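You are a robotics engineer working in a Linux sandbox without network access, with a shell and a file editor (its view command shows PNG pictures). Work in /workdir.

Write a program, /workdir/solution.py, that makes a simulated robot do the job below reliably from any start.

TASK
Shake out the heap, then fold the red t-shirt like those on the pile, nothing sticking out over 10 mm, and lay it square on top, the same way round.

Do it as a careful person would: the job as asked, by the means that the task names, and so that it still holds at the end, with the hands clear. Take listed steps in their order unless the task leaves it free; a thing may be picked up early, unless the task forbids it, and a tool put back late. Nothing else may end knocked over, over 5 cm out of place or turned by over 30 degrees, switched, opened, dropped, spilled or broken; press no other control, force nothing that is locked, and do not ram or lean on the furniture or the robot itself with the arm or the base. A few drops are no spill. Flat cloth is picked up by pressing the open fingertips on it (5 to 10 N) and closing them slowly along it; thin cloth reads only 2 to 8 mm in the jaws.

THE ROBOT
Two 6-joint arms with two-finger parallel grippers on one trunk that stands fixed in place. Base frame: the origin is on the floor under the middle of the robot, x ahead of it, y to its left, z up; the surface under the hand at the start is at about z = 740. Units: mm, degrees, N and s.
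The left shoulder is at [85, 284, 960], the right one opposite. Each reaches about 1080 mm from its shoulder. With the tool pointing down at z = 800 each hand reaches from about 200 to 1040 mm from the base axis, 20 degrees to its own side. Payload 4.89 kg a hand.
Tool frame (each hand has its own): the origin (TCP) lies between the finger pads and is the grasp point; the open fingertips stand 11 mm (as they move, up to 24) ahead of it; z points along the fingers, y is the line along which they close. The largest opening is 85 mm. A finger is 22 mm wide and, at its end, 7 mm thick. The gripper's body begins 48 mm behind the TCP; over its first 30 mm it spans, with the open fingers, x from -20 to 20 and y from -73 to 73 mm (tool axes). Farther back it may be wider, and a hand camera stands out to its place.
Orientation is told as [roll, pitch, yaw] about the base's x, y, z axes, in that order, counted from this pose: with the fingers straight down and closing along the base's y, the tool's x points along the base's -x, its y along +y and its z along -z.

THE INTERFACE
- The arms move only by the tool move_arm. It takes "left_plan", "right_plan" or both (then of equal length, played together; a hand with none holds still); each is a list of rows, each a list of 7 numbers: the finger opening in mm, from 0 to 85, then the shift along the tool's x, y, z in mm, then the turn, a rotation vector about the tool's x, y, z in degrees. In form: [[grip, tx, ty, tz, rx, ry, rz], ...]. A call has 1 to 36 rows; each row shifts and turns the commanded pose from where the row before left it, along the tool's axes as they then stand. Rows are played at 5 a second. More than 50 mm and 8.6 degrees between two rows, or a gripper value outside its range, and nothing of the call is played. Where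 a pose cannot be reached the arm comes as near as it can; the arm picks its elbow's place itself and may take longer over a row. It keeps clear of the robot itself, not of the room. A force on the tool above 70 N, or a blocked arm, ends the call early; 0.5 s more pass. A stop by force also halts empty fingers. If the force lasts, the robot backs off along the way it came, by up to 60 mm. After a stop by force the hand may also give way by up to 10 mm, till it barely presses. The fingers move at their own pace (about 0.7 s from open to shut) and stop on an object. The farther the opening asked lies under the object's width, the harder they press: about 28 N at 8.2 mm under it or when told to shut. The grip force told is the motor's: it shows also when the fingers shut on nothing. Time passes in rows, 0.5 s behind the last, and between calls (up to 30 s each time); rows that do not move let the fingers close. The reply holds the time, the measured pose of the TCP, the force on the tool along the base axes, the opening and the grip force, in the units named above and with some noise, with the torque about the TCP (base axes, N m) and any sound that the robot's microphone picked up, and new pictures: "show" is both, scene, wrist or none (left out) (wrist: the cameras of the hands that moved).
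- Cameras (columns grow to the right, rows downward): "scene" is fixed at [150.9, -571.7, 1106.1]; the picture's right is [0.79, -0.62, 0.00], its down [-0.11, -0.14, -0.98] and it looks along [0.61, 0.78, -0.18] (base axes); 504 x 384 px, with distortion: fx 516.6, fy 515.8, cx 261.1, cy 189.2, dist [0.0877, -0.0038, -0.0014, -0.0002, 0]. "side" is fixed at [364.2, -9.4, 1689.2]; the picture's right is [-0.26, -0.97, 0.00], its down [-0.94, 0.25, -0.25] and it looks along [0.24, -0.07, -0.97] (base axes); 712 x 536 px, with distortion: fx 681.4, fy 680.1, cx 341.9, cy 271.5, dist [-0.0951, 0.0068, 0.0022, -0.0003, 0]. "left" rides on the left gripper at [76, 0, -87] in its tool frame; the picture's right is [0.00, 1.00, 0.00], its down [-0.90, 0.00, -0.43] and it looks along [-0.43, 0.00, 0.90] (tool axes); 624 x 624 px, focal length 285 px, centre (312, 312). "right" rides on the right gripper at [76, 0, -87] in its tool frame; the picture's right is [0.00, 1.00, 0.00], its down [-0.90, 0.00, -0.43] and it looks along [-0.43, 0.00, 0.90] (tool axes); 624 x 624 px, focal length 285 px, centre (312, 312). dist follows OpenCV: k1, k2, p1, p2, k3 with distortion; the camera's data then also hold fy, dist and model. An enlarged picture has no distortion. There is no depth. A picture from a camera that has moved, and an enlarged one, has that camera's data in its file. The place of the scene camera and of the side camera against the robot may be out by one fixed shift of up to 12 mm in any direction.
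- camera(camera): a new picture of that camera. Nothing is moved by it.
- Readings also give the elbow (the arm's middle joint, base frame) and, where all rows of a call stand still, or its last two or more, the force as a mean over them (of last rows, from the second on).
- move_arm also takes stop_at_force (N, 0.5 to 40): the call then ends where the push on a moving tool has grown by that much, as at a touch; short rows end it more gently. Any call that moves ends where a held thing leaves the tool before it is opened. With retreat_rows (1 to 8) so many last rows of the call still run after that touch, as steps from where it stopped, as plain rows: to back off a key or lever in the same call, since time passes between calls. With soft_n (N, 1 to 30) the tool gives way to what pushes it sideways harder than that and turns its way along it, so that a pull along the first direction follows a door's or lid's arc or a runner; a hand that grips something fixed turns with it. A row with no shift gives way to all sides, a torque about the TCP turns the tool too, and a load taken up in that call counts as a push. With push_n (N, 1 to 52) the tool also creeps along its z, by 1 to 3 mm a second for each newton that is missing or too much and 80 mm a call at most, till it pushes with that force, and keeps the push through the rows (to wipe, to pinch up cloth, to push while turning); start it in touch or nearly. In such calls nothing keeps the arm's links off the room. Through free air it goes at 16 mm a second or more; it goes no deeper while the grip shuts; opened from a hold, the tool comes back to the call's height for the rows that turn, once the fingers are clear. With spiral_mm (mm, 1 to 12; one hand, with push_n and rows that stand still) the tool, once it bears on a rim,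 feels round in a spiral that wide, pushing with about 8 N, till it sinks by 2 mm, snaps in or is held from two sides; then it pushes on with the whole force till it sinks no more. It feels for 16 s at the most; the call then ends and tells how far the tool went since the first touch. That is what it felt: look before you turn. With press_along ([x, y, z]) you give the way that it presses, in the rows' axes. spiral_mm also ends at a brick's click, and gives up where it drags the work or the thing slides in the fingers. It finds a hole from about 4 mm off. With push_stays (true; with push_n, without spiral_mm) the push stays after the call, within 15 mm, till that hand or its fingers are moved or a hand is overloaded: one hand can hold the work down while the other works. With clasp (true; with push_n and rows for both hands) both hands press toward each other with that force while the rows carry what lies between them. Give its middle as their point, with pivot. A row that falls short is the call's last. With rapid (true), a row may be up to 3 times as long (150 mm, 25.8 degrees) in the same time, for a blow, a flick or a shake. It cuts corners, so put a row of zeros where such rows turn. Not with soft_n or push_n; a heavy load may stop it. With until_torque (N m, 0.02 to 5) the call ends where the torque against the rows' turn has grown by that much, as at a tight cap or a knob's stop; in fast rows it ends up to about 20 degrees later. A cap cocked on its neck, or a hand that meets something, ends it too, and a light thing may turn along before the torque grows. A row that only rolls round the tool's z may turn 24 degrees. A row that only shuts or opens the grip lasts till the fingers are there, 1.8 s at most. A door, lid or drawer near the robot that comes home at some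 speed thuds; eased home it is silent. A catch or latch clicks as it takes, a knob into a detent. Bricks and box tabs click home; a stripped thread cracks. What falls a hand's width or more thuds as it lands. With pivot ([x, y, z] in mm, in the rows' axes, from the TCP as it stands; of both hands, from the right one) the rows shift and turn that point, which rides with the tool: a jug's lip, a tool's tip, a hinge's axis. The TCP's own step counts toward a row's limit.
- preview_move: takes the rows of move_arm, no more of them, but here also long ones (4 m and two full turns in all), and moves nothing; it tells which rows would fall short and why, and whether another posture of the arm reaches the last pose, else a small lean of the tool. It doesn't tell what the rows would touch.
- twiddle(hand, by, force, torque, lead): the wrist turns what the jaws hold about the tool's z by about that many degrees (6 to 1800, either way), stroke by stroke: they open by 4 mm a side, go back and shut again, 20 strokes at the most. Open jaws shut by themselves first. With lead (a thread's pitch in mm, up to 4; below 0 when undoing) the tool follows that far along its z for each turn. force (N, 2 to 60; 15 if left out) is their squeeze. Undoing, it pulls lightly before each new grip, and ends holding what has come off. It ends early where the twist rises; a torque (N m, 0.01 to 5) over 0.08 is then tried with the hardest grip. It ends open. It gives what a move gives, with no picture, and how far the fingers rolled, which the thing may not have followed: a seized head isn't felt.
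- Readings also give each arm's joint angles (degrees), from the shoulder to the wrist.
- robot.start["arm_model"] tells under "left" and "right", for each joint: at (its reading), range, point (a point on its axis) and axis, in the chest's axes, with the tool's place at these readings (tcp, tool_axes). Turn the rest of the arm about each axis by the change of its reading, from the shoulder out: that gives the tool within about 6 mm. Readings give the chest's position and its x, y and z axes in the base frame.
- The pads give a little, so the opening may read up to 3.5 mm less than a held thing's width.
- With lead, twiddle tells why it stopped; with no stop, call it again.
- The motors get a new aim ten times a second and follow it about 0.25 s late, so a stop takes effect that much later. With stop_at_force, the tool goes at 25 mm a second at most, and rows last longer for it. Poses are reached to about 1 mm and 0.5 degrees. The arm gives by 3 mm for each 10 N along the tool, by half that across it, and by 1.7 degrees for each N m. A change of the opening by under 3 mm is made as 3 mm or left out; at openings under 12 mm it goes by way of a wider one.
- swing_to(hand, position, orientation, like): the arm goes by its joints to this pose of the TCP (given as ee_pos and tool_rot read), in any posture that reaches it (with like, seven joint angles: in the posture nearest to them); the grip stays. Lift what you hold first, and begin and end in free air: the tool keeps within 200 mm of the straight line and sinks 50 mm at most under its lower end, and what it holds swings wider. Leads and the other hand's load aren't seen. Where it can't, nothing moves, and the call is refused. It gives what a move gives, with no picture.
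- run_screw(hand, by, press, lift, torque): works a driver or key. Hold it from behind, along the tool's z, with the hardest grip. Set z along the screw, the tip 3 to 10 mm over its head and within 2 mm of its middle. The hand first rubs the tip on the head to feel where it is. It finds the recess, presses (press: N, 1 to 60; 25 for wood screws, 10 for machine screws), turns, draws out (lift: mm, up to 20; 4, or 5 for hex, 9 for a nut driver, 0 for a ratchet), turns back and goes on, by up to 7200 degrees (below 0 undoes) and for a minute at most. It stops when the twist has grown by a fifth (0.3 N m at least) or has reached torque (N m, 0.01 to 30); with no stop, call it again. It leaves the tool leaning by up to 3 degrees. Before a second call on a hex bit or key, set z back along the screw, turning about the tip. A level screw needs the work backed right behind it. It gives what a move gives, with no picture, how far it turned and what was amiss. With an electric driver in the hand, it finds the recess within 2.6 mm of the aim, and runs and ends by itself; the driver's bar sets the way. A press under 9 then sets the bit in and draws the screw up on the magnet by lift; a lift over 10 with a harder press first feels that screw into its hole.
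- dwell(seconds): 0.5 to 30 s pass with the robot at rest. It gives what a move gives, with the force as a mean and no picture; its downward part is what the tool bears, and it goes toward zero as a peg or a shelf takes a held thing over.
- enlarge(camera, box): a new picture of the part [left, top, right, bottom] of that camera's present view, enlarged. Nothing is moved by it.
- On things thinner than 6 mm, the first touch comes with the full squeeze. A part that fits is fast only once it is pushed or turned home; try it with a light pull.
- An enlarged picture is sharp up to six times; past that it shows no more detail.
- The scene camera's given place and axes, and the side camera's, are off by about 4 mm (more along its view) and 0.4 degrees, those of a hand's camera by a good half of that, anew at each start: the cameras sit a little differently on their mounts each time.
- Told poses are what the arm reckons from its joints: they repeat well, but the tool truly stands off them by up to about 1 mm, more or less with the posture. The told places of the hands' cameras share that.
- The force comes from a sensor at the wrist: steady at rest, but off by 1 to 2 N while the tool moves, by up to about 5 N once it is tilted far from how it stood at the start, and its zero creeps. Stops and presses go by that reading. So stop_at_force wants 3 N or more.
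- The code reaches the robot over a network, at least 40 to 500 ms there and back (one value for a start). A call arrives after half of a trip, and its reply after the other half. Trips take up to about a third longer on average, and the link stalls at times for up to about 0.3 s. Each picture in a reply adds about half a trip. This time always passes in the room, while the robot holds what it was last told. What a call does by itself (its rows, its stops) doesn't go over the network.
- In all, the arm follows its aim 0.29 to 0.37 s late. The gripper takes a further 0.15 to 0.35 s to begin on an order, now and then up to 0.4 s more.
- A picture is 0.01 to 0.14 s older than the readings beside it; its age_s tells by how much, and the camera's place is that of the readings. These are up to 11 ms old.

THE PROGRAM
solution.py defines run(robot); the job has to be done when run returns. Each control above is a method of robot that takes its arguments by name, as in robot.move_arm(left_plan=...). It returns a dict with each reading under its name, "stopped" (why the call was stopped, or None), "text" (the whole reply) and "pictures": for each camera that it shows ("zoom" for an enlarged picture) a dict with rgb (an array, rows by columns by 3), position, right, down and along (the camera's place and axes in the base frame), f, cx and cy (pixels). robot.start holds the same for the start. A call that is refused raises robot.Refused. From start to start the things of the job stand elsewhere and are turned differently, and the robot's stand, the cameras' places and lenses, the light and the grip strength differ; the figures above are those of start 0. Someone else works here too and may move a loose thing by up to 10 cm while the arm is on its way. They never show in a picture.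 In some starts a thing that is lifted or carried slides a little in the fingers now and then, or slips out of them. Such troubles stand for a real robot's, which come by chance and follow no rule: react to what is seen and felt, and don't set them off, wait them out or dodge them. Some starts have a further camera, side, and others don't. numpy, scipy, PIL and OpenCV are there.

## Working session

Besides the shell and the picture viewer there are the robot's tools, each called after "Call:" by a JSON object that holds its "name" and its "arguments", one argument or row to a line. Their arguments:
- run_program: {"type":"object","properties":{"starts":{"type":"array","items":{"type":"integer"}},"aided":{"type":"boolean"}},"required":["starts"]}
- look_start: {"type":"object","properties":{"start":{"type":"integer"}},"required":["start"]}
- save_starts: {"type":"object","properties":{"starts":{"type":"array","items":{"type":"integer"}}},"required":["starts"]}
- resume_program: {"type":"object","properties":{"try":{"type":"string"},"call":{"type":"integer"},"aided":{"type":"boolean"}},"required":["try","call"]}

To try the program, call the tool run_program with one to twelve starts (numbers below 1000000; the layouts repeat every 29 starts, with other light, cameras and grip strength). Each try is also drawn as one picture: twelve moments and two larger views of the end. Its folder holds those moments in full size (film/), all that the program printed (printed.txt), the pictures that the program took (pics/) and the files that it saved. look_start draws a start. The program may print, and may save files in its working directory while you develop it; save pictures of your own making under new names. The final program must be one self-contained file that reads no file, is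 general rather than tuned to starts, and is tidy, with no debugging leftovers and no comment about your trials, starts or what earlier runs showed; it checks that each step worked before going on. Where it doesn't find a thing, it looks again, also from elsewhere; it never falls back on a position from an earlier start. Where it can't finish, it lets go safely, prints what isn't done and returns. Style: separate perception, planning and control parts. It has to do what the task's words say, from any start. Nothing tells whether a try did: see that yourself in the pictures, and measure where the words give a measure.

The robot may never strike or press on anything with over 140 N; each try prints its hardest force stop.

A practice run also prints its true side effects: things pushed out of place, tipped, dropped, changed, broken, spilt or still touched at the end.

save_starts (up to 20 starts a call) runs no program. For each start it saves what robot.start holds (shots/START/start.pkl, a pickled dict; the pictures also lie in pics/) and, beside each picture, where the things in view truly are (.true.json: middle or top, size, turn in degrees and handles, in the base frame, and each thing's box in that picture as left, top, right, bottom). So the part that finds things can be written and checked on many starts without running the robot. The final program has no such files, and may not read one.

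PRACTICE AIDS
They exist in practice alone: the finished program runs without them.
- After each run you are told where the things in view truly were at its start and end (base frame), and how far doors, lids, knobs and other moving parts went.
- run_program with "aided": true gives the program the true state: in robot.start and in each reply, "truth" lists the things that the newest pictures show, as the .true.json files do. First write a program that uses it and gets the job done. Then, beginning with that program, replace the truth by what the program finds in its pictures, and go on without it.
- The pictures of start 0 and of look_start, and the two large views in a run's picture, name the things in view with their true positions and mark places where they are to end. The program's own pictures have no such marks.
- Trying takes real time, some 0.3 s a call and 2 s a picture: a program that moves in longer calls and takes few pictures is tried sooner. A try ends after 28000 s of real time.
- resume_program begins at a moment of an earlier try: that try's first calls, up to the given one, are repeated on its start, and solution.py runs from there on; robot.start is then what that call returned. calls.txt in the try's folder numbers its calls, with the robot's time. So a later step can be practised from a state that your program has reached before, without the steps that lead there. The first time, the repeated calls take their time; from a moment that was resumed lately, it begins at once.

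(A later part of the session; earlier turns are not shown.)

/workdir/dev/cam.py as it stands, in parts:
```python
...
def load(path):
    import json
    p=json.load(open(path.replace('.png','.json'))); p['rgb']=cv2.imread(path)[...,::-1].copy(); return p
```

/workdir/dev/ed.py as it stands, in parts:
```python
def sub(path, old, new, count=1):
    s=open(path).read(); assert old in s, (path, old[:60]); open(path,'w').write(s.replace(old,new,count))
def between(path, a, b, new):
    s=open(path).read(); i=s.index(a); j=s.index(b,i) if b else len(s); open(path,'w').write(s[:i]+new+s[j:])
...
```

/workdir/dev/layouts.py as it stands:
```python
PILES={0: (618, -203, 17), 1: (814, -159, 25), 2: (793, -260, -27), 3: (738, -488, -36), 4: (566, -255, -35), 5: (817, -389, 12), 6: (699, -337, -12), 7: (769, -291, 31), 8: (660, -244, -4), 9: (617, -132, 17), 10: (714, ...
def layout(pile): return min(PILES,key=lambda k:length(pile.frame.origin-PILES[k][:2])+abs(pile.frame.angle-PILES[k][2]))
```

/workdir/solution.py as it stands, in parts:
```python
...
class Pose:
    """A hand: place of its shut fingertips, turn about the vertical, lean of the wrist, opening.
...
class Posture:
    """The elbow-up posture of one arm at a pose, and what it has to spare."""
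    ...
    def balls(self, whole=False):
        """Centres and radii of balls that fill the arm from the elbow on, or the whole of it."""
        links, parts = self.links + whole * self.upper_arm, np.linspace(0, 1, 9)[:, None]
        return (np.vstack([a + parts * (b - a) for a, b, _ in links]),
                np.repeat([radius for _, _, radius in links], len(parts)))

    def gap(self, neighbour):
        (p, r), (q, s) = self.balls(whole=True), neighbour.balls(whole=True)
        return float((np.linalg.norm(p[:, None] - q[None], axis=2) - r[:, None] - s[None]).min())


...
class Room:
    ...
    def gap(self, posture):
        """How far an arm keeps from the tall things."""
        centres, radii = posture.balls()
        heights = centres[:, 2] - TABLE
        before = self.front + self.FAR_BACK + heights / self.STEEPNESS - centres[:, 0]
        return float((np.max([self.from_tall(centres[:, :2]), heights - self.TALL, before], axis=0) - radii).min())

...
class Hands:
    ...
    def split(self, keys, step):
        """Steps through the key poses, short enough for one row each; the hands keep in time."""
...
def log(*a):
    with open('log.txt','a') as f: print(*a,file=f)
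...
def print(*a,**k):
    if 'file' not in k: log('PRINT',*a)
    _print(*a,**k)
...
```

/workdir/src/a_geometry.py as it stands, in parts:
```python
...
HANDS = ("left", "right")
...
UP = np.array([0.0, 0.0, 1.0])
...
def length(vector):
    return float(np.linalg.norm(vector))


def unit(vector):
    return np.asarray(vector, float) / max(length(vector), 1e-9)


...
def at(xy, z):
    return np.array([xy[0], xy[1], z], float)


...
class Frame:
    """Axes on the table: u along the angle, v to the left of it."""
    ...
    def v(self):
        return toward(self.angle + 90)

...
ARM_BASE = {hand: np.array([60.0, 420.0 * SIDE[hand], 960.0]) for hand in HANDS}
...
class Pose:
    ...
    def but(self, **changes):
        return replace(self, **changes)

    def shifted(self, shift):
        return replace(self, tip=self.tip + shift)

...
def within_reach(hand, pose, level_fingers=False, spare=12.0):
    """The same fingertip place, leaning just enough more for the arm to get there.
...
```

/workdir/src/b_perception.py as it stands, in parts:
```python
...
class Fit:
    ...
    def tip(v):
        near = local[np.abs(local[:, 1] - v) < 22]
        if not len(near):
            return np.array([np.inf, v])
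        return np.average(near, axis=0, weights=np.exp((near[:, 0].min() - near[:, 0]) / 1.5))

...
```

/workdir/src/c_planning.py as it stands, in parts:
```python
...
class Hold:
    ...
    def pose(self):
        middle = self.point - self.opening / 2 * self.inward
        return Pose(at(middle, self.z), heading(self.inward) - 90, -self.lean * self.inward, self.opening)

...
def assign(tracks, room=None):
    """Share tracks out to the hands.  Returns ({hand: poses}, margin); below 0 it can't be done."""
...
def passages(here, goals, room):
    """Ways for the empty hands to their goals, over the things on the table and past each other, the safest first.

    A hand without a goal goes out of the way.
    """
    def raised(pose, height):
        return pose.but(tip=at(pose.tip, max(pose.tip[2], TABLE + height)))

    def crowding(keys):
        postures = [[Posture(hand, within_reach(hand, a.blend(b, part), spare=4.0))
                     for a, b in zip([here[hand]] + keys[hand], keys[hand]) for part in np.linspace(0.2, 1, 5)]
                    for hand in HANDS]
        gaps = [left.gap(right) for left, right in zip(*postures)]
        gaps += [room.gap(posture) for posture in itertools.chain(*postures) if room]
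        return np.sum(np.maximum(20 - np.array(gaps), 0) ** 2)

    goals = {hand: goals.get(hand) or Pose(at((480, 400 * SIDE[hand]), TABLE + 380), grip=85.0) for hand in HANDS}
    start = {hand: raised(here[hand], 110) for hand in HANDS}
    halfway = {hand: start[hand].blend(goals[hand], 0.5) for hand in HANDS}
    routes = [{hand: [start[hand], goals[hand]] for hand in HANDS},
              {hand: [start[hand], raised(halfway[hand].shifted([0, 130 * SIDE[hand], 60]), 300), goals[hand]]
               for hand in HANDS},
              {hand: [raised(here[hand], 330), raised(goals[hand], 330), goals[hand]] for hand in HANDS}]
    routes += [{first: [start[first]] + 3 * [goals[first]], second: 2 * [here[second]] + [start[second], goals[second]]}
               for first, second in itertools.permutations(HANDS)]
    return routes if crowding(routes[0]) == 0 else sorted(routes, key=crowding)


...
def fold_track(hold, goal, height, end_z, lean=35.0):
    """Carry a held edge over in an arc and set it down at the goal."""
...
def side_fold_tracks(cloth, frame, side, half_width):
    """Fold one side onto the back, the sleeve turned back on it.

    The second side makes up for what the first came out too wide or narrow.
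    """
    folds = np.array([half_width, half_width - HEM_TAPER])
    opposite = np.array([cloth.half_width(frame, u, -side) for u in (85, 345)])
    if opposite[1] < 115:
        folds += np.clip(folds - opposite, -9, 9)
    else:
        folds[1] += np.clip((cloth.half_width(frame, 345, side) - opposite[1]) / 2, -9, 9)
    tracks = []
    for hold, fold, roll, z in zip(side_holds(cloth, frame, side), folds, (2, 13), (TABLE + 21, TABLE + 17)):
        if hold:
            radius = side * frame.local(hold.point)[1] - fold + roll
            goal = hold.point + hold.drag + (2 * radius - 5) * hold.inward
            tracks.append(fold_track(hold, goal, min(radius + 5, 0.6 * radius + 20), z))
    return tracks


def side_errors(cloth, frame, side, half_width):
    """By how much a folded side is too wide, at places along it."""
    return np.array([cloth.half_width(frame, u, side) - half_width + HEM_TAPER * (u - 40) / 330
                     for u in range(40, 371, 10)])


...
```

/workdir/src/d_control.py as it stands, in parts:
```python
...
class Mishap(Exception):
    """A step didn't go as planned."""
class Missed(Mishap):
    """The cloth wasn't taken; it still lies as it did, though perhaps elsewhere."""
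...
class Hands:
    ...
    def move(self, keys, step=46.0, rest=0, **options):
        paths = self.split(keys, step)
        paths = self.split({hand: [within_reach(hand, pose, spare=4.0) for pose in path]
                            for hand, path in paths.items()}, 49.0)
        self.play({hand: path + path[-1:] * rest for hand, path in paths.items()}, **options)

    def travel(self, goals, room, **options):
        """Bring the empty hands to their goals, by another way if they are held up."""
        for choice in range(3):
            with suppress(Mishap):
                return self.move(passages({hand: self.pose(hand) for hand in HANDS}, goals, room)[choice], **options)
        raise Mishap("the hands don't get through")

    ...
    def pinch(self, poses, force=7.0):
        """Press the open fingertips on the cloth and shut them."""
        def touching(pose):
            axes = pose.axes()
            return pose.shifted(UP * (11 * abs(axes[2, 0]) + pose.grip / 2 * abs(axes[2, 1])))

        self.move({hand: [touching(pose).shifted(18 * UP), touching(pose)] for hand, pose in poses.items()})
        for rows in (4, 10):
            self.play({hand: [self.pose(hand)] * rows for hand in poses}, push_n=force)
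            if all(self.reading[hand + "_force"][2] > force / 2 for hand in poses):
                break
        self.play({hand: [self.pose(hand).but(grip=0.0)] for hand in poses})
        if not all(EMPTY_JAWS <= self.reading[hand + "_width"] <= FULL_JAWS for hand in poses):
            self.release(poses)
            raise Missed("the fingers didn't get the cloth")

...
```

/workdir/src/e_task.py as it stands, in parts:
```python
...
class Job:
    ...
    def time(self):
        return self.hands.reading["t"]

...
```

View /tmp/m178.png

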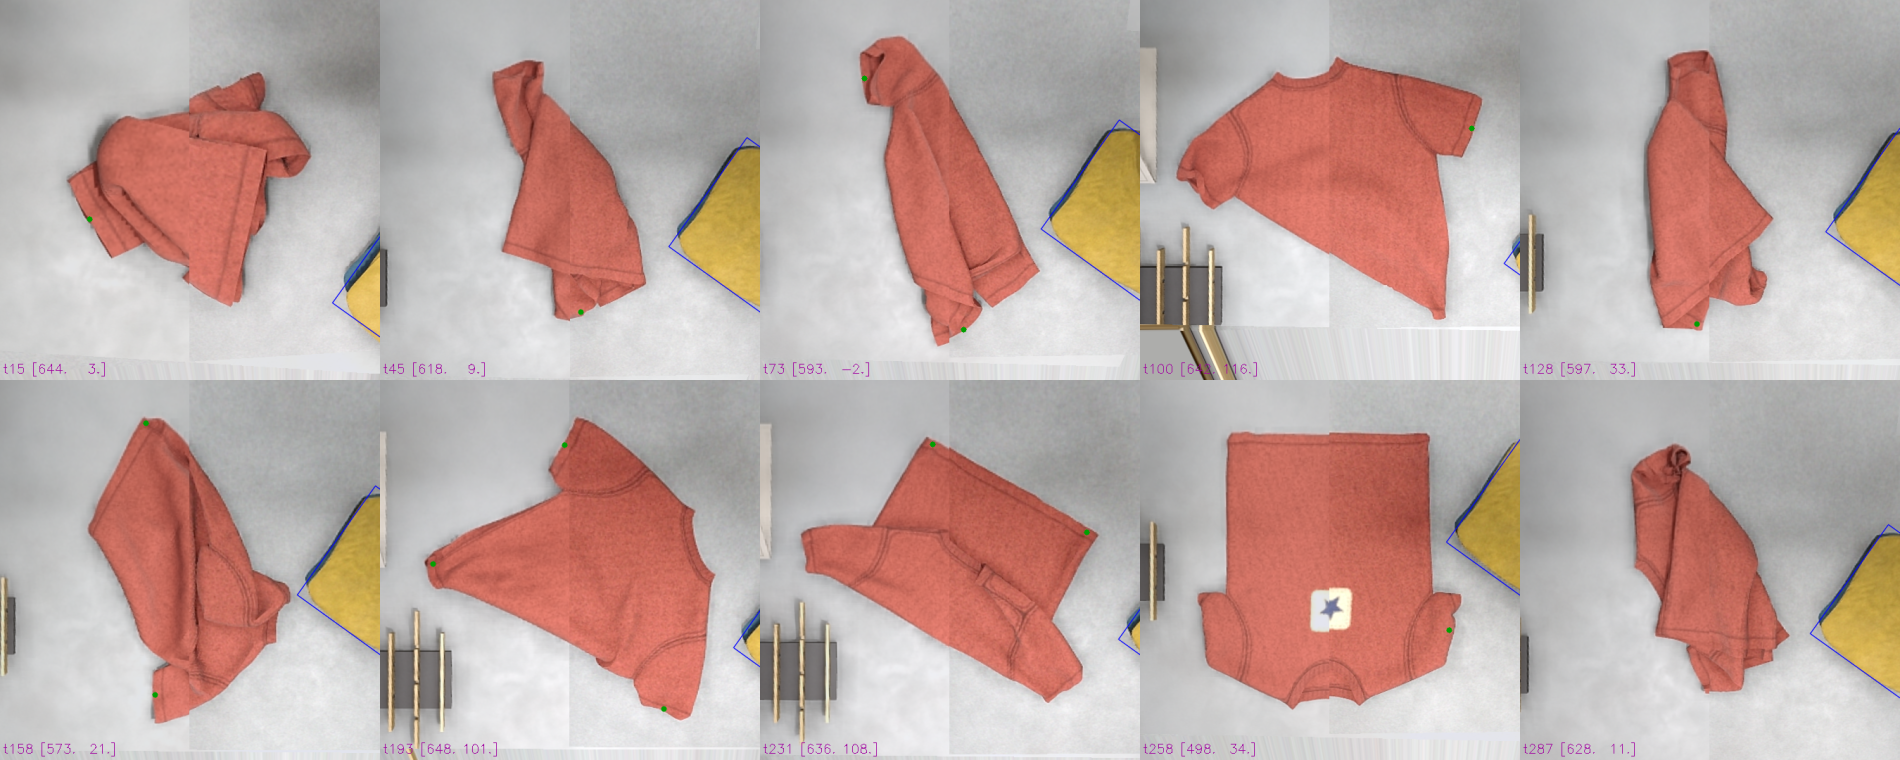

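View /tmp/m188.png

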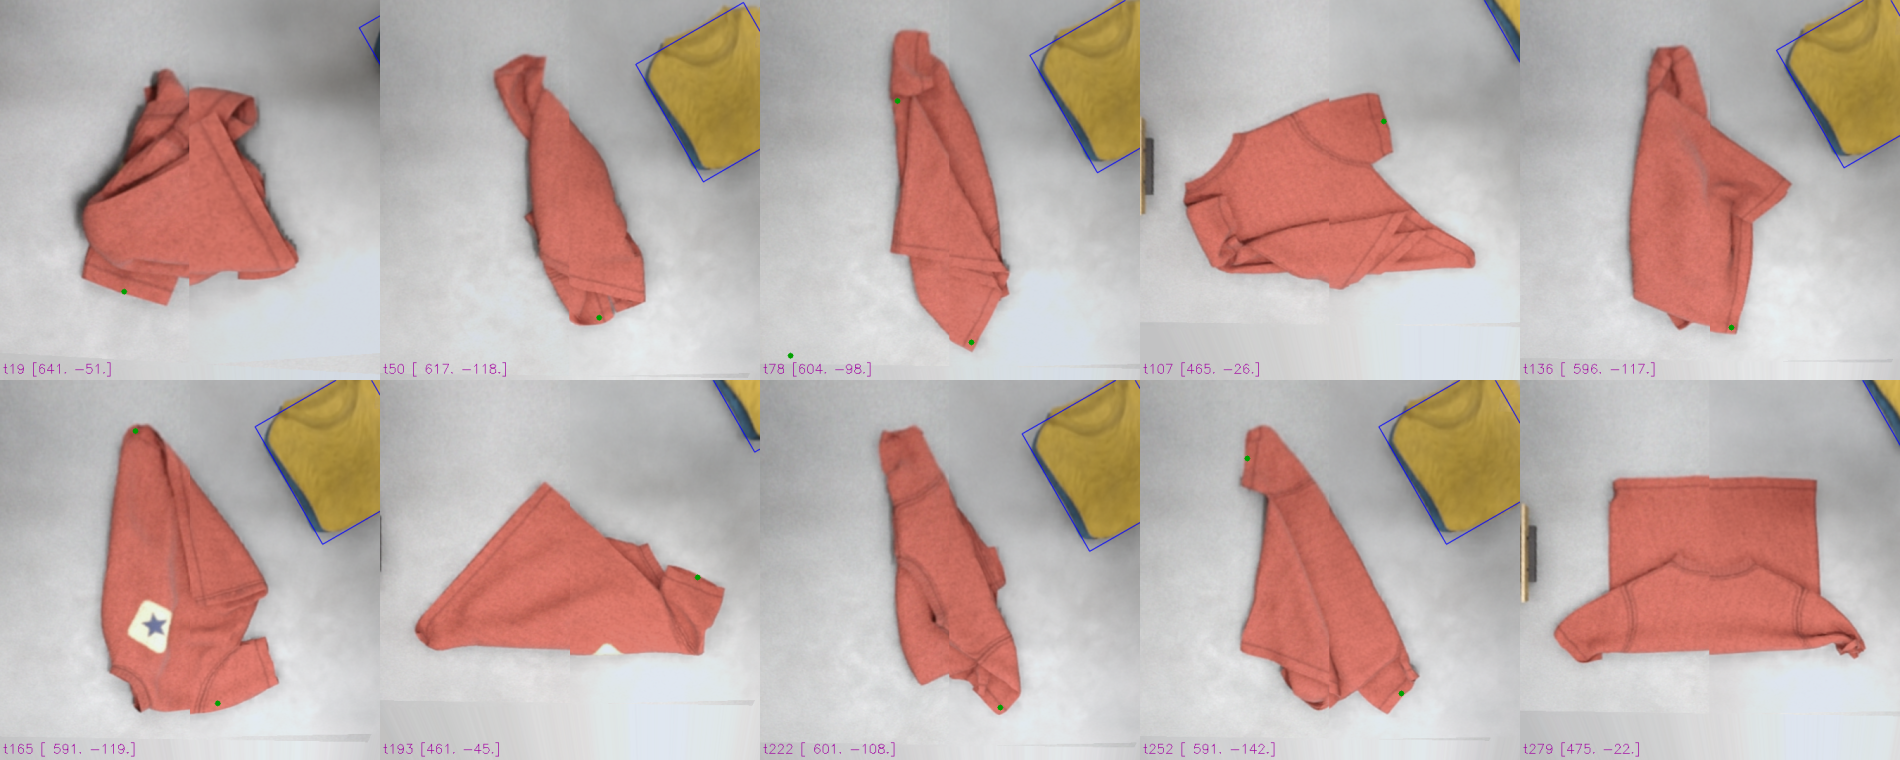

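```bash
cd /workdir && ls runs/034_start177 runs/034_start177/film | head -50; cat > /tmp/g.py <<'E'
import sys; sys.path.insert(0,'/workdir')
from solution import *
for L,R in (([606,-299,831],[886,-228,825]),([606,-302,796],[887,-229,811]),([606,-302,806],[886,-229,831]),([606,-302,826],[886,-229,850]),([606,-302,745],[887,-229,745])):
    a=Posture('left',Pose(np.array(L,float),8,grip=28)); b=Posture('right',Pose(np.array(R,float),9,grip=28))
    (p,r),(q,s)=a.balls(True),b.balls(True)
    d=np.linalg.norm(p[:,None]-q[None],axis=2)-r[:,None]-s[None]
    i,j=np.unravel_index(d.argmin(),d.shape)
    print(a.gap(b),i//9,j//9,p[i].round(),q[j].round(),a.reach,b.reach)
E
python3 /tmp/g.py
```

```text
runs/034_start177:
calls.txt
film
film.png
log.txt
pics
printed.txt
solution.py
v01.png
v02.png
v03.png
v04.png
v05.png

runs/034_start177/film:
00_0s.png
01_11s.png
02_22s.png
03_41s.png
04_52s.png
05_59s.png
06_73s.png
07_78s.png
08_95s.png
09_107s.png
10_113s.png
11_129s.png
-1.3365879053813359 2 6 [ 606. -299. 1117.] [ 606. -378. 1140.] 12.433822547306931 68.08642727218376
7.010554102428557 2 6 [ 606. -302. 1082.] [ 608. -379. 1131.] 15.25116746076867 69.6594202056749
9.022638758479445 2 6 [ 606. -302. 1092.] [ 605. -379. 1144.] 13.91769383330302 67.23851509045153
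4.8846304611585225 2 6 [ 606. -302. 1112.] [ 604. -379. 1156.] 10.885125755627541 63.535147300306335
10.157604548480151 2 6 [ 606. -302. 1031.] [ 615. -378. 1085.] 20.132262870418117 77.11491283624457
```

View /workdir/runs/034_start177/film.png

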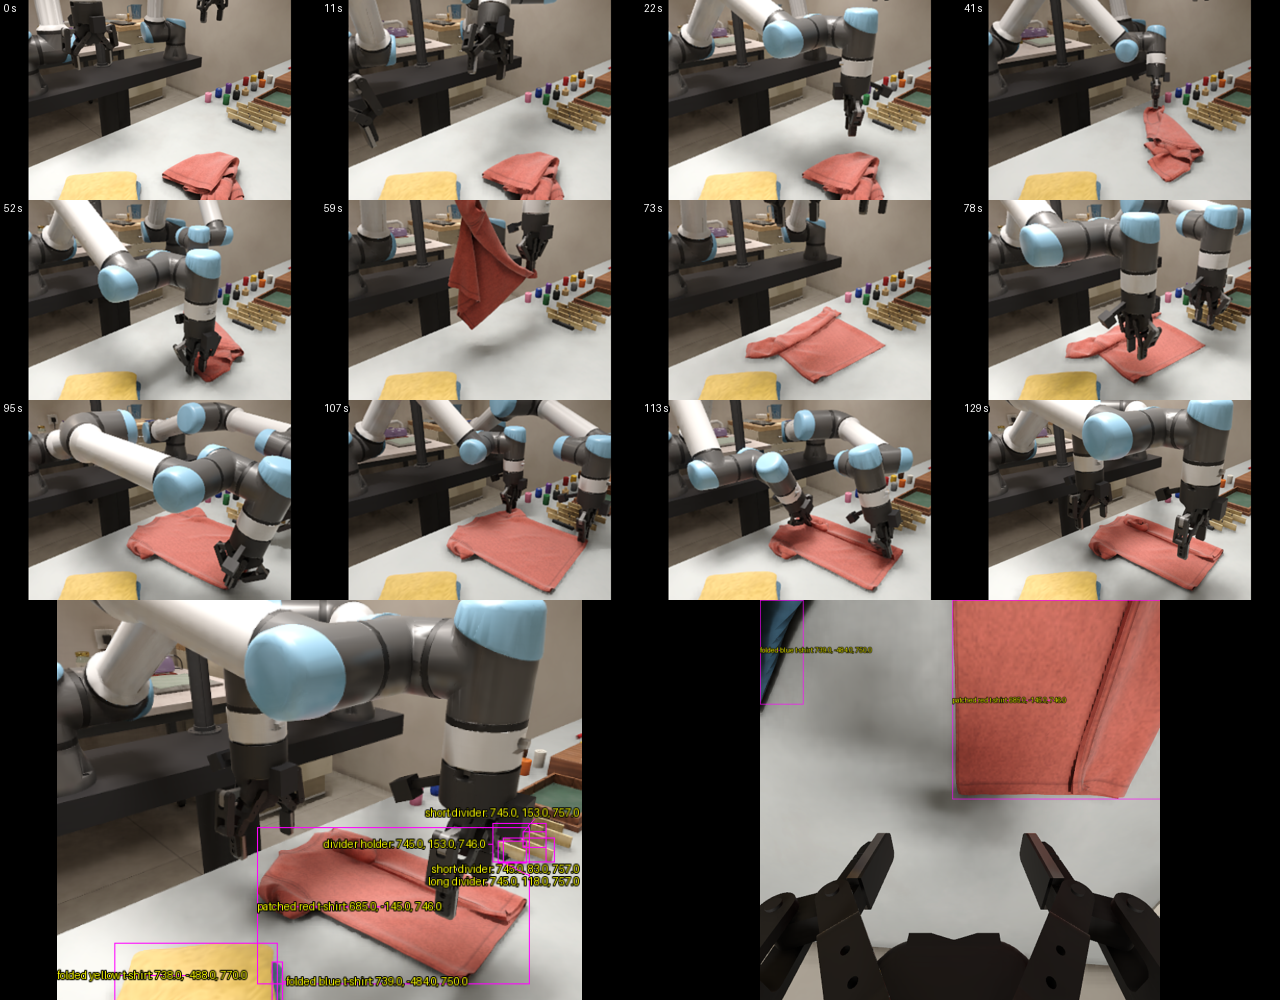

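```bash
cd /workdir && cat > dev/t40.py <<'E'
import sys,re,glob; sys.path.insert(0,'/workdir')
from solution import *
rows=[]
for f in sorted(glob.glob('/workdir/runs/03[0-9]_*/log.txt')+glob.glob('/workdir/runs/02[5-9]_*/log.txt')):
    for l in open(f):
        m=re.findall(r'([lr]) \[(-?\d+), (-?\d+), (-?\d+)\] (-?\d+) \[(-?\d+), (-?\d+)\] e(\d+) w([\d.]+)',l)
        if len(m)==2:
            P={h:Posture('left' if h=='l' else 'right',Pose(np.array([x,y,z],float),float(yw),(float(a),float(b)),float(w))) for h,x,y,z,yw,a,b,e,w in m}
            (p,r),(q,s)=P['l'].balls(True),P['r'].balls(True)
            d=np.linalg.norm(p[:,None]-q[None],axis=2)-r[:,None]-s[None]
            i,j=np.unravel_index(d.argmin(),d.shape)
            rows.append((d.min(),i//9,j//9,f.split('/')[3],l.split(' real')[0].strip(),[(h,x,y,z,e) for h,x,y,z,yw,a,b,e,w in m]))
rows.sort(key=lambda r:r[0])
seen={}
for r in rows:
    if r[0]<50 and seen.setdefault(r[3],0)<2:
        seen[r[3]]+=1; __builtins__.print('%.0f'%r[0],*r[1:])
E
python3 dev/t40.py | cut -c1-170 | head -50; rm -f log.txt
```

```text
-9 7 2 032_start87 move 16 t 312.7 [('l', '815', '98', '869', '516'), ('r', '420', '206', '831', '674')]
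-8 7 2 032_start96 move 16 t 302.4 [('l', '794', '101', '850', '511'), ('r', '409', '200', '845', '664')]
-8 7 2 032_start87 move 24 t 307.8 [('l', '815', '99', '809', '360'), ('r', '420', '206', '805', '502')]
-6 7 2 032_start96 move 14 t 300.8 [('l', '793', '101', '843', '22'), ('r', '409', '200', '840', '22')]
-3 8 2 032_start91 move 13 t 79.3 [('l', '796', '107', '834', '11'), ('r', '391', '167', '825', '2')]
-1 2 6 034_start177 move 14 t 123.3 [('l', '606', '-299', '831', '9'), ('r', '886', '-228', '825', '1')]
2 7 2 026_start83 move 15 t 52.4 [('l', '837', '144', '824', '2'), ('r', '451', '161', '825', '1')]
2 4 4 026_start65 move 5 t 206.5 [('l', '656', '-282', '872', '1'), ('r', '721', '-393', '876', '0')]
5 2 6 034_start177 move 31 t 129.0 [('l', '606', '-302', '826', '771'), ('r', '886', '-229', '850', '517')]
7 6 4 032_start91 move 15 t 209.7 [('l', '916', '203', '825', '1'), ('r', '698', '326', '825', '2')]
7 7 2 026_start84 move 14 t 47.9 [('l', '860', '126', '825', '1'), ('r', '467', '113', '825', '1')]
7 2 6 033_start122 move 4 t 169.2 [('l', '550', '-237', '834', '2'), ('r', '800', '-170', '833', '1')]
7 7 2 032_start105 move 14 t 296.1 [('l', '803', '101', '825', '1'), ('r', '399', '130', '825', '1')]
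7 4 4 026_start65 move 36 t 203.9 [('l', '668', '-275', '797', '7'), ('r', '734', '-385', '801', '4')]
12 7 2 032_start113 move 14 t 49.8 [('l', '856', '131', '824', '1'), ('r', '476', '120', '827', '2')]
14 4 8 032_start99 move 4 t 334.5 [('l', '485', '-329', '870', '1'), ('r', '553', '-453', '874', '1')]
15 4 8 034_start186 move 5 t 192.3 [('l', '487', '-335', '877', '0'), ('r', '554', '-454', '880', '0')]
16 4 4 034_start183 move 5 t 175.5 [('l', '392', '279', '840', '1'), ('r', '375', '162', '837', '1')]
16 2 6 033_start122 move 24 t 167.1 [('l', '546', '-226', '757', '1'), ('r', '797', '-158', '756', '1')]
17 4 4 034_start186 move 33 t 189.7 [('l', '502', '-331', '801', '7'), ('r', '565', '-443', '804', '4')]
17 4 4 034_start183 move 17 t 173.2 [('l', '402', '279', '762', '4'), ('r', '393', '160', '762', '4')]
23 7 2 032_start102 move 14 t 50.3 [('l', '807', '100', '824', '1'), ('r', '418', '107', '825', '1')]
24 2 2 034_start201 move 1 t 139.4 [('l', '761', '106', '744', '1'), ('r', '776', '-1', '743', '1')]
25 4 8 032_start99 move 33 t 332.1 [('l', '500', '-326', '795', '7'), ('r', '564', '-442', '799', '3')]
25 7 2 032_start105 move 14 t 52.9 [('l', '799', '99', '825', '1'), ('r', '420', '116', '826', '1')]
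26 2 2 026_start72 move 4 t 162.8 [('l', '375', '-29', '836', '1'), ('r', '414', '-136', '837', '1')]
26 2 4 026_start72 move 5 t 196.9 [('l', '637', '-323', '873', '1'), ('r', '704', '-440', '876', '1')]
26 2 2 034_start201 move 3 t 136.3 [('l', '761', '107', '746', '1'), ('r', '775', '-2', '746', '1')]
26 2 2 034_start180 move 14 t 142.4 [('l', '813', '51', '825', '1'), ('r', '811', '-59', '824', '2')]
26 2 2 033_start138 move 5 t 157.0 [('l', '380', '190', '838', '1'), ('r', '365', '76', '836', '1')]
27 2 2 034_start180 move 4 push_n t 145.8 [('l', '813', '51', '743', '3'), ('r', '811', '-60', '743', '2')]
27 2 2 034_start202 move 3 t 159.0 [('l', '798', '38', '745', '1'), ('r', '816', '-72', '745', '0')]
27 2 2 034_start202 move 4 push_n t 160.9 [('l', '798', '38', '743', '2'), ('r', '816', '-72', '743', '3')]
28 2 2 033_start137 move 17 t 146.1 [('l', '396', '146', '763', '4'), ('r', '380', '30', '762', '4')]
28 2 2 033_start137 move 4 t 148.2 [('l', '379', '149', '838', '1'), ('r', '362', '33', '837', '1')]
28 2 2 033_start124 move 4 push_n t 145.8 [('l', '740', '102', '743', '3'), ('r', '739', '-10', '743', '3')]
28 2 2 033_start124 move 1 t 147.5 [('l', '740', '102', '744', '1'), ('r', '739', '-10', '744', '1')]
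28 7 2 032_start89 move 14 t 311.3 [('l', '814', '97', '825', '1'), ('r', '425', '92', '825', '1')]
28 2 2 032_start115 move 3 t 158.3 [('l', '800', '41', '746', '2'), ('r', '823', '-69', '746', '1')]
28 2 2 032_start115 move 4 push_n t 160.1 [('l', '800', '41', '743', '4'), ('r', '823', '-69', '743', '3')]
28 2 2 026_start83 move 5 t 167.4 [('l', '399', '98', '839', '1'), ('r', '403', '-19', '836', '1')]
29 7 2 026_start84 move 1 t 52.4 [('l', '860', '126', '741', '1'), ('r', '466', '114', '742', '1')]
29 2 2 034_start200 move 1 t 161.0 [('l', '801', '55', '744', '1'), ('r', '805', '-58', '745', '1')]
29 2 2 034_start200 move 3 t 157.4 [('l', '800', '55', '745', '1'), ('r', '805', '-58', '745', '1')]
29 2 2 034_start190 move 14 t 134.9 [('l', '818', '58', '825', '1'), ('r', '824', '-55', '824', '2')]
29 2 2 026_start77 move 17 t 161.6 [('l', '721', '194', '824', '2'), ('r', '768', '86', '825', '0')]
30 2 2 033_start138 move 17 t 154.3 [('l', '396', '189', '764', '2'), ('r', '383', '74', '762', '4')]
30 2 2 026_start68 move 1 t 151.8 [('l', '700', '103', '743', '1'), ('r', '745', '-2', '744', '1')]
31 2 4 026_start77 move 1 t 168.1 [('l', '723', '191', '745', '1'), ('r', '769', '86', '743', '1')]
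31 2 2 032_start102 move 1 t 150.9 [('l', '744', '84', '743', '1'), ('r', '766', '-29', '744', '1')]
```

```bash
cd /workdir && cat dev/close.py dev/fin.py dev/load.py dev/ed.py; ls runs/034_start180/pics | tail -12; cat runs/034_start180/printed.txt
```

```text
# close.py run out starts...: last look from each hand camera, rectified in the pile's frame, plus the scene view
import sys; ARG=sys.argv[1:]
exec(open('dev/load.py').read()); exec(open('dev/layouts.py').read().split('def ')[0])
ims=[]; SZ=int(ARG[2])
for s in ARG[3:]:
    run=f'{ARG[0]}_start{s}'; x,y,a=PILES[int(s)%29]; F=S.Frame(np.array([x,y],float),a)
    last=sorted(glob.glob(f'runs/{run}/pics/*_left.png'))[-1]; row=[]
    for f in (last,last.replace('left','right')):
        ph=photo(f); g=S.Grid((-135,-135),(135,135),270/SZ); g.xy=F.world(g.xy[:SZ,:SZ]); im=show(ph.rectify(g,802)[0])
        c=lambda u,v:(int(SZ/2-v*SZ/270),int(SZ/2-u*SZ/270)); cv2.rectangle(im,c(99.5,90),c(-99.5,-90),(255,0,0),1); row.append(im)
    sc=sorted(glob.glob(f'runs/{run}/pics/*_scene.png'))[-1]; P=pic(sc); d=np.array([x,y,790.])-P['position']; z=d@P['along']
    px_,py_=P['cx']+P['f']*(d@P['right'])/z,P['cy']+P['f']*(d@P['down'])/z; k=SZ/(P['f']*300/z)
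    row.append(cv2.warpAffine(P['rgb'][...,::-1].copy(),np.array([[k,0,SZ/2-k*px_],[0,k,SZ/2-k*py_]]),(SZ,SZ),flags=cv2.INTER_CUBIC))
    cv2.putText(row[0],s,(4,16),0,0.6,(255,0,255),2); ims+=row
tile(ims,6,ARG[1])
import sys,re,ast,numpy as np
exec(open('dev/layouts.py').read().split('def ')[0])
run=sys.argv[1]
for s in sys.argv[2:]:
    L=open(f'runs/{run}_start{s}/log.txt').read().split('\n'); x,y,a=PILES[int(s)%29]; a=np.radians(a); R=np.array([[np.cos(a),np.sin(a)],[-np.sin(a),np.cos(a)]])
    P=[l for l in L if l.startswith('PACKET')]; T=[l for l in L if l.startswith('  TRUE')]
    seq=''.join(l.split()[1][:2].capitalize() for l in L if l.startswith('SPREAD') and 'None' not in l)
    out=[f'{s}({int(s)%29}) {seq}']
    for l in P[-2:]:
        m=re.search(r'L (\d+) W (\d+) fill (\S+) out (\S+) lead (\S+) (\[.*?\]) onpile (.*) turn (\S+) (.*)',l); on=abs(float(m[8]))<90
        out.append('%sx%s f%s o%s l%s'%m.groups()[:5]+(' '+re.sub(r'[.\[\]]','',' '.join(m[7].split()))+' t'+m[8]+' '+m[6]+m[9] if on else ''))
    if T and len(P)>1:
        t=ast.literal_eval(T[-1][7:]); loc=lambda p:np.round((np.array(p)[...,:2]-(x,y))@R.T).astype(int).tolist()
        out.append('\n    true c %s hem %s neck %s top %d'%(loc(t['corners']),loc(t['own_corners'][:2]),loc(t['neck']),t['top_z']))
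    print(' | '.join(out).replace('[][]',''))
import glob,json,cv2,numpy as np,sys
src=''.join(open(f).read() for f in sorted(glob.glob('/workdir/src/[a-z]_*.py')))
import types; S=types.ModuleType('S'); sys.modules['S']=S; exec(compile(src,'S','exec'),S.__dict__)
def log(*a): print(*a)
S.log=log
def pic(path):
    p=json.load(open(path.replace('.png','.json'))); p['rgb']=cv2.imread(path)[...,::-1].copy(); return p
def photo(path):
    p=pic(path); ph=S.Photo(p)
    if 'zoom' in path:
        ph.clear[:]=1; ph.clear[ph.rgb.max(-1)<0.3]=0; ph.clear[:2]=ph.clear[-2:]=0; ph.clear[:,:2]=ph.clear[:,-2:]=0
    return ph
def truth(s):
    T={}
    for f in glob.glob(f'/workdir/shots/{s%29}/pics/*.true.json'):
        for t in json.load(open(f))['things']: T[t['name']]=t
    return T
def show(rgb): return np.ascontiguousarray(np.clip(rgb[::-1,::-1,::-1]*200,0,255).astype('u1'))
def px(grid,P):
    c=(np.asarray(P,float)-grid.low)/grid.step; n=np.array(grid.xy.shape[:2])-1; return np.round((n-c)[...,::-1]).astype('i4')
def tile(ims,cols,out,size=None):
    if size: ims=[cv2.resize(i,None,fx=size/max(i.shape),fy=size/max(i.shape),interpolation=cv2.INTER_AREA) for i in ims]
    h=max(i.shape[0] for i in ims); w=max(i.shape[1] for i in ims); rows=(len(ims)+cols-1)//cols; M=np.zeros((rows*h,cols*w,3),'u1')
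    for k,im in enumerate(ims): M[k//cols*h:k//cols*h+im.shape[0],k%cols*w:k%cols*w+im.shape[1]]=im
    cv2.imwrite(out,M)
def looks(run):
    """pairs of pictures taken with open jaws from lookouts, in order"""
    out=[]
    for f in sorted(glob.glob(f'/workdir/runs/{run}/pics/*_left.json')):
        g=f.replace('_left','_right')
        try: a,b=json.load(open(f)),json.load(open(g))
        except FileNotFoundError: continue
        if abs(a["position"][2]-b["position"][2])<6 and a["position"][2]>1050 and abs(a["position"][1]-b["position"][1])<330: out.append([f[:-5]+'.png',g[:-5]+'.png'])
    return out
def cloth_of(pair,z=744):
    ph=[photo(f) for f in pair]; return S.Cloth(ph,S.spot_shirt(ph),z)
def sub(path, old, new, count=1):
    s=open(path).read(); assert old in s, (path, old[:60]); open(path,'w').write(s.replace(old,new,count))
def between(path, a, b, new):
    s=open(path).read(); i=s.index(a); j=s.index(b,i) if b else len(s); open(path,'w').write(s[:i]+new+s[j:])
A,B,C,D,T=['/workdir/src/'+n for n in ('a_geometry.py','b_perception.py','c_planning.py','d_control.py','e_task.py')]
077_right.json
077_right.png
078_left.json
078_left.png
078_right.json
078_right.png
087_left.json
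087_left.png
087_right.json
087_right.png
088_scene.json
088_scene.png
The shirt lies folded on the pile.
```

```bash
cd /workdir && cp -r src dev/src_034 && python3 - <<'E'
exec(open('/workdir/dev/ed.py').read())
sub(C,'''    routes += [{first: [start[first]] + 3 * [goals[first]], second: 2 * [here[second]] + [start[second], goals[second]]}
               for first, second in itertools.permutations(HANDS)]
''','''    for first, second in itertools.permutations(HANDS):
        drawn_back = start[first].shifted(at(90 * unit(ARM_BASE[first][:2] - here[first].tip[:2]), 0))
        routes.append({first: [drawn_back] + 3 * [goals[first]],
                       second: 2 * [here[second]] + [start[second], goals[second]]})
''')
sub(C,'''            tracks.append(fold_track(hold, goal, min(radius + 5, 0.6 * radius + 20), z))
    return tracks
''','''            tracks.append(fold_track(hold, goal, min(radius + 5, 0.6 * radius + 20), z))
    return ducked(tracks, -frame.u) if len(tracks) == 2 else tracks


def ducked(tracks, back):
    """The two tracks, the first hand leaning back if it would else come too close under the other arm."""
    options = [[[pose.but(lean=pose.lean + lean * back) for pose in tracks[0]], tracks[1]] for lean in (0, 14, 28)]
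    return max(options, key=lambda option: min(assign(option)[1], 25))
''')
sub(D,'''        raise Mishap("the hands don't get through")''','''        raise Missed("the hands don't get through")''')
sub(D,'''        self.move({hand: [touching(pose).shifted(18 * UP), touching(pose)] for hand, pose in poses.items()})
''','''        try:
            self.move({hand: [touching(pose).shifted(18 * UP), touching(pose)] for hand, pose in poses.items()})
        except Mishap as mishap:
            raise Missed("the fingers don't get down to the cloth") from mishap
''')
E
cat > dev/t41.py <<'E'
exec(open('dev/load.py').read())
import time
class FC:
    def half_width(s,f,u,side): return (81 if s.second and side==-s.sd else (200 if u<150 else 143))
    def end(s,f,v): return 388
for o,a in (((505,-160),9),((450,-160),0),((430,-200),-10),((430,200),10),((480,170),-15),((400,250),20),((430,0),0),((400,-100),30),((400,100),-30),((500,-100),25)):
    out=[]
    for sd in (1,-1):
        c=FC(); c.second=sd==-1; c.sd=sd; f=S.Frame(np.array(o,float),a); t=time.time()
        tr=S.side_fold_tracks(c,f,sd,88); p,m=S.assign(tr)
        out.append('duck %.0f margin %.0f %s cpu %.1f'%(S.length(tr[0][0].lean),m,[ (h[0],np.round(v[0].lean).astype(int).tolist()) for h,v in p.items()],time.time()-t))
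    print(o,a,*out,sep=' | ')
here={'left':S.Pose(np.array([606,-302,796.]),8,grip=28),'right':S.Pose(np.array([887,-229,811.]),9,grip=28)}
for r in S.passages(here,{},None)[:3]: print({h:[p.tip.round().tolist() for p in v] for h,v in r.items()})
E
python3 dev/t41.py
```

```text
(505, -160) | 9 | duck 0 margin 84 [('r', [0, 0]), ('l', [0, 0])] cpu 0.4 | duck 14 margin 102 [('r', [-14, -2]), ('l', [-33, 26])] cpu 0.3
(450, -160) | 0 | duck 0 margin 69 [('r', [0, 0]), ('l', [0, 0])] cpu 0.3 | duck 0 margin 26 [('l', [0, 0]), ('r', [0, 0])] cpu 0.3
(430, -200) | -10 | duck 0 margin 34 [('l', [0, 0]), ('r', [0, 0])] cpu 0.3 | duck 0 margin 41 [('l', [0, 0]), ('r', [0, 0])] cpu 0.3
(430, 200) | 10 | duck 0 margin 41 [('r', [0, 0]), ('l', [0, 0])] cpu 0.7 | duck 0 margin 42 [('r', [0, 0]), ('l', [0, 0])] cpu 0.3
(480, 170) | -15 | duck 0 margin 128 [('l', [0, 0]), ('r', [-23, -17])] cpu 0.3 | duck 0 margin 107 [('l', [0, 0]), ('r', [0, 0])] cpu 0.3
(400, 250) | 20 | duck 0 margin -3 [('r', [-6, -2]), ('l', [0, 0])] cpu 0.3 | duck 14 margin 46 [('l', [-13, -5]), ('r', [-19, -7])] cpu 0.3
(430, 0) | 0 | duck 0 margin 68 [('r', [0, 0]), ('l', [0, 0])] cpu 0.3 | duck 0 margin 68 [('l', [0, 0]), ('r', [0, 0])] cpu 0.3
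(400, -100) | 30 | duck 0 margin 116 [('r', [0, 0]), ('l', [0, 0])] cpu 0.2 | duck 0 margin 144 [('r', [0, 0]), ('l', [0, 0])] cpu 0.2
(400, 100) | -30 | duck 0 margin 139 [('l', [0, 0]), ('r', [0, 0])] cpu 0.2 | duck 0 margin 116 [('l', [0, 0]), ('r', [0, 0])] cpu 0.2
(500, -100) | 25 | duck 0 margin 110 [('r', [0, 0]), ('l', [0, 0])] cpu 0.3 | duck 0 margin 82 [('r', [0, 0]), ('l', [-21, -10])] cpu 0.5
{'left': [[552.0, -230.0, 850.0], [480.0, 400.0, 1120.0], [480.0, 400.0, 1120.0], [480.0, 400.0, 1120.0]], 'right': [[887.0, -229.0, 811.0], [887.0, -229.0, 811.0], [887.0, -229.0, 850.0], [480.0, -400.0, 1120.0]]}
{'left': [[606.0, -302.0, 850.0], [480.0, 400.0, 1120.0]], 'right': [[887.0, -229.0, 850.0], [480.0, -400.0, 1120.0]]}
{'left': [[606.0, -302.0, 850.0], [543.0, 179.0, 1045.0], [480.0, 400.0, 1120.0]], 'right': [[887.0, -229.0, 850.0], [684.0, -444.0, 1045.0], [480.0, -400.0, 1120.0]]}
```

```bash
cd /workdir && cat > /tmp/g.py <<'E'
exec(open('dev/load.py').read())
def g(a,b):
    (p,r),(q,s)=a.balls(True),b.balls(True)
    d=np.linalg.norm(p[:,None]-q[None],axis=2)-r[:,None]-s[None]
    i,j=np.unravel_index(d.argmin(),d.shape); return '%4.0f(%d%d)'%(d.min(),i//9,j//9)
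for z in (745,825):
  for ll in ((0,0),(-14,0),(-28,0),(14,0),(28,0),(0,8),(0,14)):
    print(z,ll,*[g(S.Posture('left',S.within_reach('left',S.Pose(np.array([606,-302,z]),8,ll,28),True)),S.Posture('right',S.within_reach('right',S.Pose(np.array([887,-229,z]),8,rl,28),True))) for rl in ((0,0),(-14,0),(-28,0),(-40,0),(14,0),(0,-8),(0,-14))])
E
python3 /tmp/g.py
```

```text
745 (0, 0)   10(26)   -5(26)  -15(26)  -44(25)  -49(47)   32(26)   47(26)
745 (-14, 0)   33(27)   23(26)    1(26)  -12(25)  -57(47)   38(27)   38(27)
745 (-28, 0)   26(27)   68(28)   43(26)   16(25)  -69(27)   29(28)   28(28)
745 (14, 0)    2(26)  -14(26)  -24(26)  -44(25)  -53(47)   23(26)   39(26)
745 (28, 0)   -2(26)  -20(26)  -33(26)  -35(25)  -64(47)   16(26)   30(26)
745 (0, 8)   46(26)   26(24)  -16(24)  -45(25)  -26(47)   69(26)   74(57)
745 (0, 14)   74(26)   22(24)  -26(24)  -46(25)   -6(47)   85(24)   91(24)
825 (0, 0)   -2(26)  -10(26)  -15(26)  -43(25)  -62(47)   20(47)   24(47)
825 (-14, 0)   -0(47)    8(26)   -5(26)  -12(25)  -90(47)    9(47)   14(47)
825 (-28, 0)  -16(27)   39(27)   25(26)    6(26) -109(27)   -9(27)   -7(27)
825 (14, 0)  -10(26)  -19(26)  -23(26)  -35(25)  -76(47)   10(47)   14(47)
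825 (28, 0)  -13(26)  -23(26)  -35(26)  -34(26)  -91(47)    1(47)    5(47)
825 (0, 8)   32(47)   26(24)  -16(24)  -45(25)  -38(47)   42(47)   48(47)
825 (0, 14)   51(47)   22(24)  -26(24)  -46(25)  -18(57)   62(47)   69(57)
```

```bash
cd /workdir && python3 - <<'E'
exec(open('/workdir/dev/ed.py').read())
between(C,'    return ducked(tracks','def side_errors','''    return leaned_apart(tracks, side * frame.v) if len(tracks) == 2 else tracks


def leaned_apart(tracks, outward):
    """The tracks of sleeve and hem, the hands leaning apart if one would come too close under the other arm."""
    options = [[[pose.but(lean=pose.lean + lean * outward) for pose in track] for track, lean in zip(tracks, leans)]
               for leans in ((0, 0), (0, 8), (-5, 10))]
    return max(options, key=lambda option: min(assign(option)[1], 20))


''')
E
sed -i "s/S.length(tr\[0\]\[0\].lean)/S.length(tr[1][0].lean)/" dev/t41.py; python3 dev/t41.py | head -10; cat dev/t31.py
```

```text
(505, -160) | 9 | duck 0 margin 84 [('r', [0, 0]), ('l', [0, 0])] cpu 0.3 | duck 10 margin 20 [('l', [-1, 5]), ('r', [2, -10])] cpu 0.3
(450, -160) | 0 | duck 0 margin 69 [('r', [0, 0]), ('l', [0, 0])] cpu 0.3 | duck 0 margin 26 [('l', [0, 0]), ('r', [0, 0])] cpu 0.3
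(430, -200) | -10 | duck 0 margin 34 [('l', [0, 0]), ('r', [0, 0])] cpu 0.3 | duck 0 margin 41 [('l', [0, 0]), ('r', [0, 0])] cpu 0.3
(430, 200) | 10 | duck 0 margin 41 [('r', [0, 0]), ('l', [0, 0])] cpu 0.3 | duck 0 margin 42 [('r', [0, 0]), ('l', [0, 0])] cpu 0.4
(480, 170) | -15 | duck 0 margin 128 [('l', [0, 0]), ('r', [-23, -17])] cpu 0.3 | duck 0 margin 107 [('l', [0, 0]), ('r', [0, 0])] cpu 0.3
(400, 250) | 20 | duck 10 margin 18 [('r', [0, -5]), ('l', [-3, 9])] cpu 0.3 | duck 0 margin 21 [('r', [0, 0]), ('l', [0, 0])] cpu 0.3
(430, 0) | 0 | duck 0 margin 68 [('r', [0, 0]), ('l', [0, 0])] cpu 0.3 | duck 0 margin 68 [('l', [0, 0]), ('r', [0, 0])] cpu 0.3
(400, -100) | 30 | duck 0 margin 116 [('r', [0, 0]), ('l', [0, 0])] cpu 0.3 | duck 0 margin 144 [('r', [0, 0]), ('l', [0, 0])] cpu 0.2
(400, 100) | -30 | duck 0 margin 139 [('l', [0, 0]), ('r', [0, 0])] cpu 0.3 | duck 0 margin 116 [('l', [0, 0]), ('r', [0, 0])] cpu 0.2
(500, -100) | 25 | duck 0 margin 110 [('r', [0, 0]), ('l', [0, 0])] cpu 0.3 | duck 0 margin 82 [('r', [0, 0]), ('l', [-21, -10])] cpu 0.3
"""offline planning chain over all layouts"""
import sys,pickle,time; sys.path.insert(0,'dev')
from load import *
exec(open('dev/layouts.py').read(),S.__dict__)
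np.set_printoptions(precision=0,suppress=True)
R=pickle.load(open('dev/rooms.pkl','rb'))
def synth(poly,pr=None):
    c=S.Cloth.__new__(S.Cloth); m=(poly.min(0)+poly.max(0))/2
    c.grid=g=S.Grid(m-380,m+380,1.0); c.mask=g.fill(poly); c.outline,c.normals=S.trace(g.border(c.mask),2.0,2.5)
    c.points=g.xy[::3,::3][c.mask[::3,::3]]; c.area=float(c.mask.sum()); c.middle=m; c.print=pr; c.z=744; return c
def desc(p): return p and '%s@%s/%d'%(''.join(h[0] for h in p[0]),p[1].origin,p[1].angle)
def first(room,rounds):
    for sp in rounds:
        p=S.plan_spread(room,sp)
        if p: return sp,p
    return None,None
def setup(lay):
    x,y,an=S.PILES[lay]; pile=S.Pile(S.Frame(np.array([x,y],float),an),189,172,781,50)
    room=S.Room(R[lay]['free'],pile.frame.origin)
    pair=R[lay]['looks'][0]; c=cloth_of(pair)
    if len(R[lay]['looks'])>1:
        ph=[photo(f) for f in R[lay]['looks'][1]]; room=room.updated(ph,S.spot_shirt(ph),pile.frame.origin)
    return pile,room,c
def hem_after(site,pr):
    fr=S.Frame(site.world((0,0)),site.angle+180)
    c=synth(fr.world(S.PATTERN*(1,0.9)-(110,0)),pr)
    return c,[fr.world((278,s*130)) for s in (1,-1)]
def chain(lay):
    pile,room,c=setup(lay); out=[]
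    sp,p=first(room,S.next_spreads(S.Fit(c),room,pile,[])); out.append(f'{sp.kind} {desc(p)}')
    if sp.kind=='single':
        site=p[1]; holds=(S.Hold(site.world((18,0)),-site.u,18,30),S.Hold(site.world((-420,0)),site.u,18,30))
        p=S.plan_spread(room,S.pair_spread('ends',holds)); q=S.plan_spread(room,S.pair_spread('ends',holds[::-1])); out.append(f'ends {desc(p)} rev {desc(q)}')
        p=p or q
    if not p: return out
    site=p[1]
    c,corners=hem_after(site,site.origin); corners=corners if (corners[0]-corners[1])@S.toward(site.angle-90)>0 else corners[::-1]
    sp,p=first(room,S.hem_spreads(c,corners)); out.append(f'faceup: {sp and sp.kind} {desc(p)}')
    if p and sp.kind=='turn':
        fr=S.Frame(p[1].world((-366,0)),p[1].angle); c2=synth(fr.world(S.PATTERN)); 
        sp,p=first(room,S.hem_spreads(c2,[fr.world((388,s*145)) for s in (1,-1)])[:1]); out.append(f'then {sp and sp.kind} {desc(p)}')
    c.print=None
    sp,p=first(room,S.hem_spreads(c,corners)); out.append(f'down: {sp and sp.kind} {desc(p)}')
    if not p: return out
    fr=S.Frame(p[1].world((-366,0)),p[1].angle); c=synth(fr.world(S.PATTERN))
    ms=[S.assign(S.side_fold_tracks(c,fr,s,85))[1] for s in (1,-1)]
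    clear=all(h.is_clear(room) for s in (1,-1) for h in S.side_holds(c,fr,s))
    c=synth(fr.world([(0,-86),(0,86),(388,78),(388,-78)])); ms.append(S.assign(S.hem_fold_tracks(c,fr))[1])
    c=synth(fr.world([(0,-88),(0,88),(195,88),(195,-88)])); P=S.Packet(c,fr.angle+180); tr=S.transfer_tracks(P,pile); plan,m=S.assign(tr); ms.append(m)
    out.append(f'folds {np.array(ms)} clear {clear} swing {any(p.swift for p in tr[0])} lean {max(S.length(p.lean) for v in plan.values() for p in v):.0f}')
    return out
if __name__=='__main__':
    for lay in [int(a) for a in sys.argv[1:]] or sorted(R):
        t=time.time(); print(lay,' | '.join(chain(lay)),'%.0fs'%(time.time()-t),flush=True)
```

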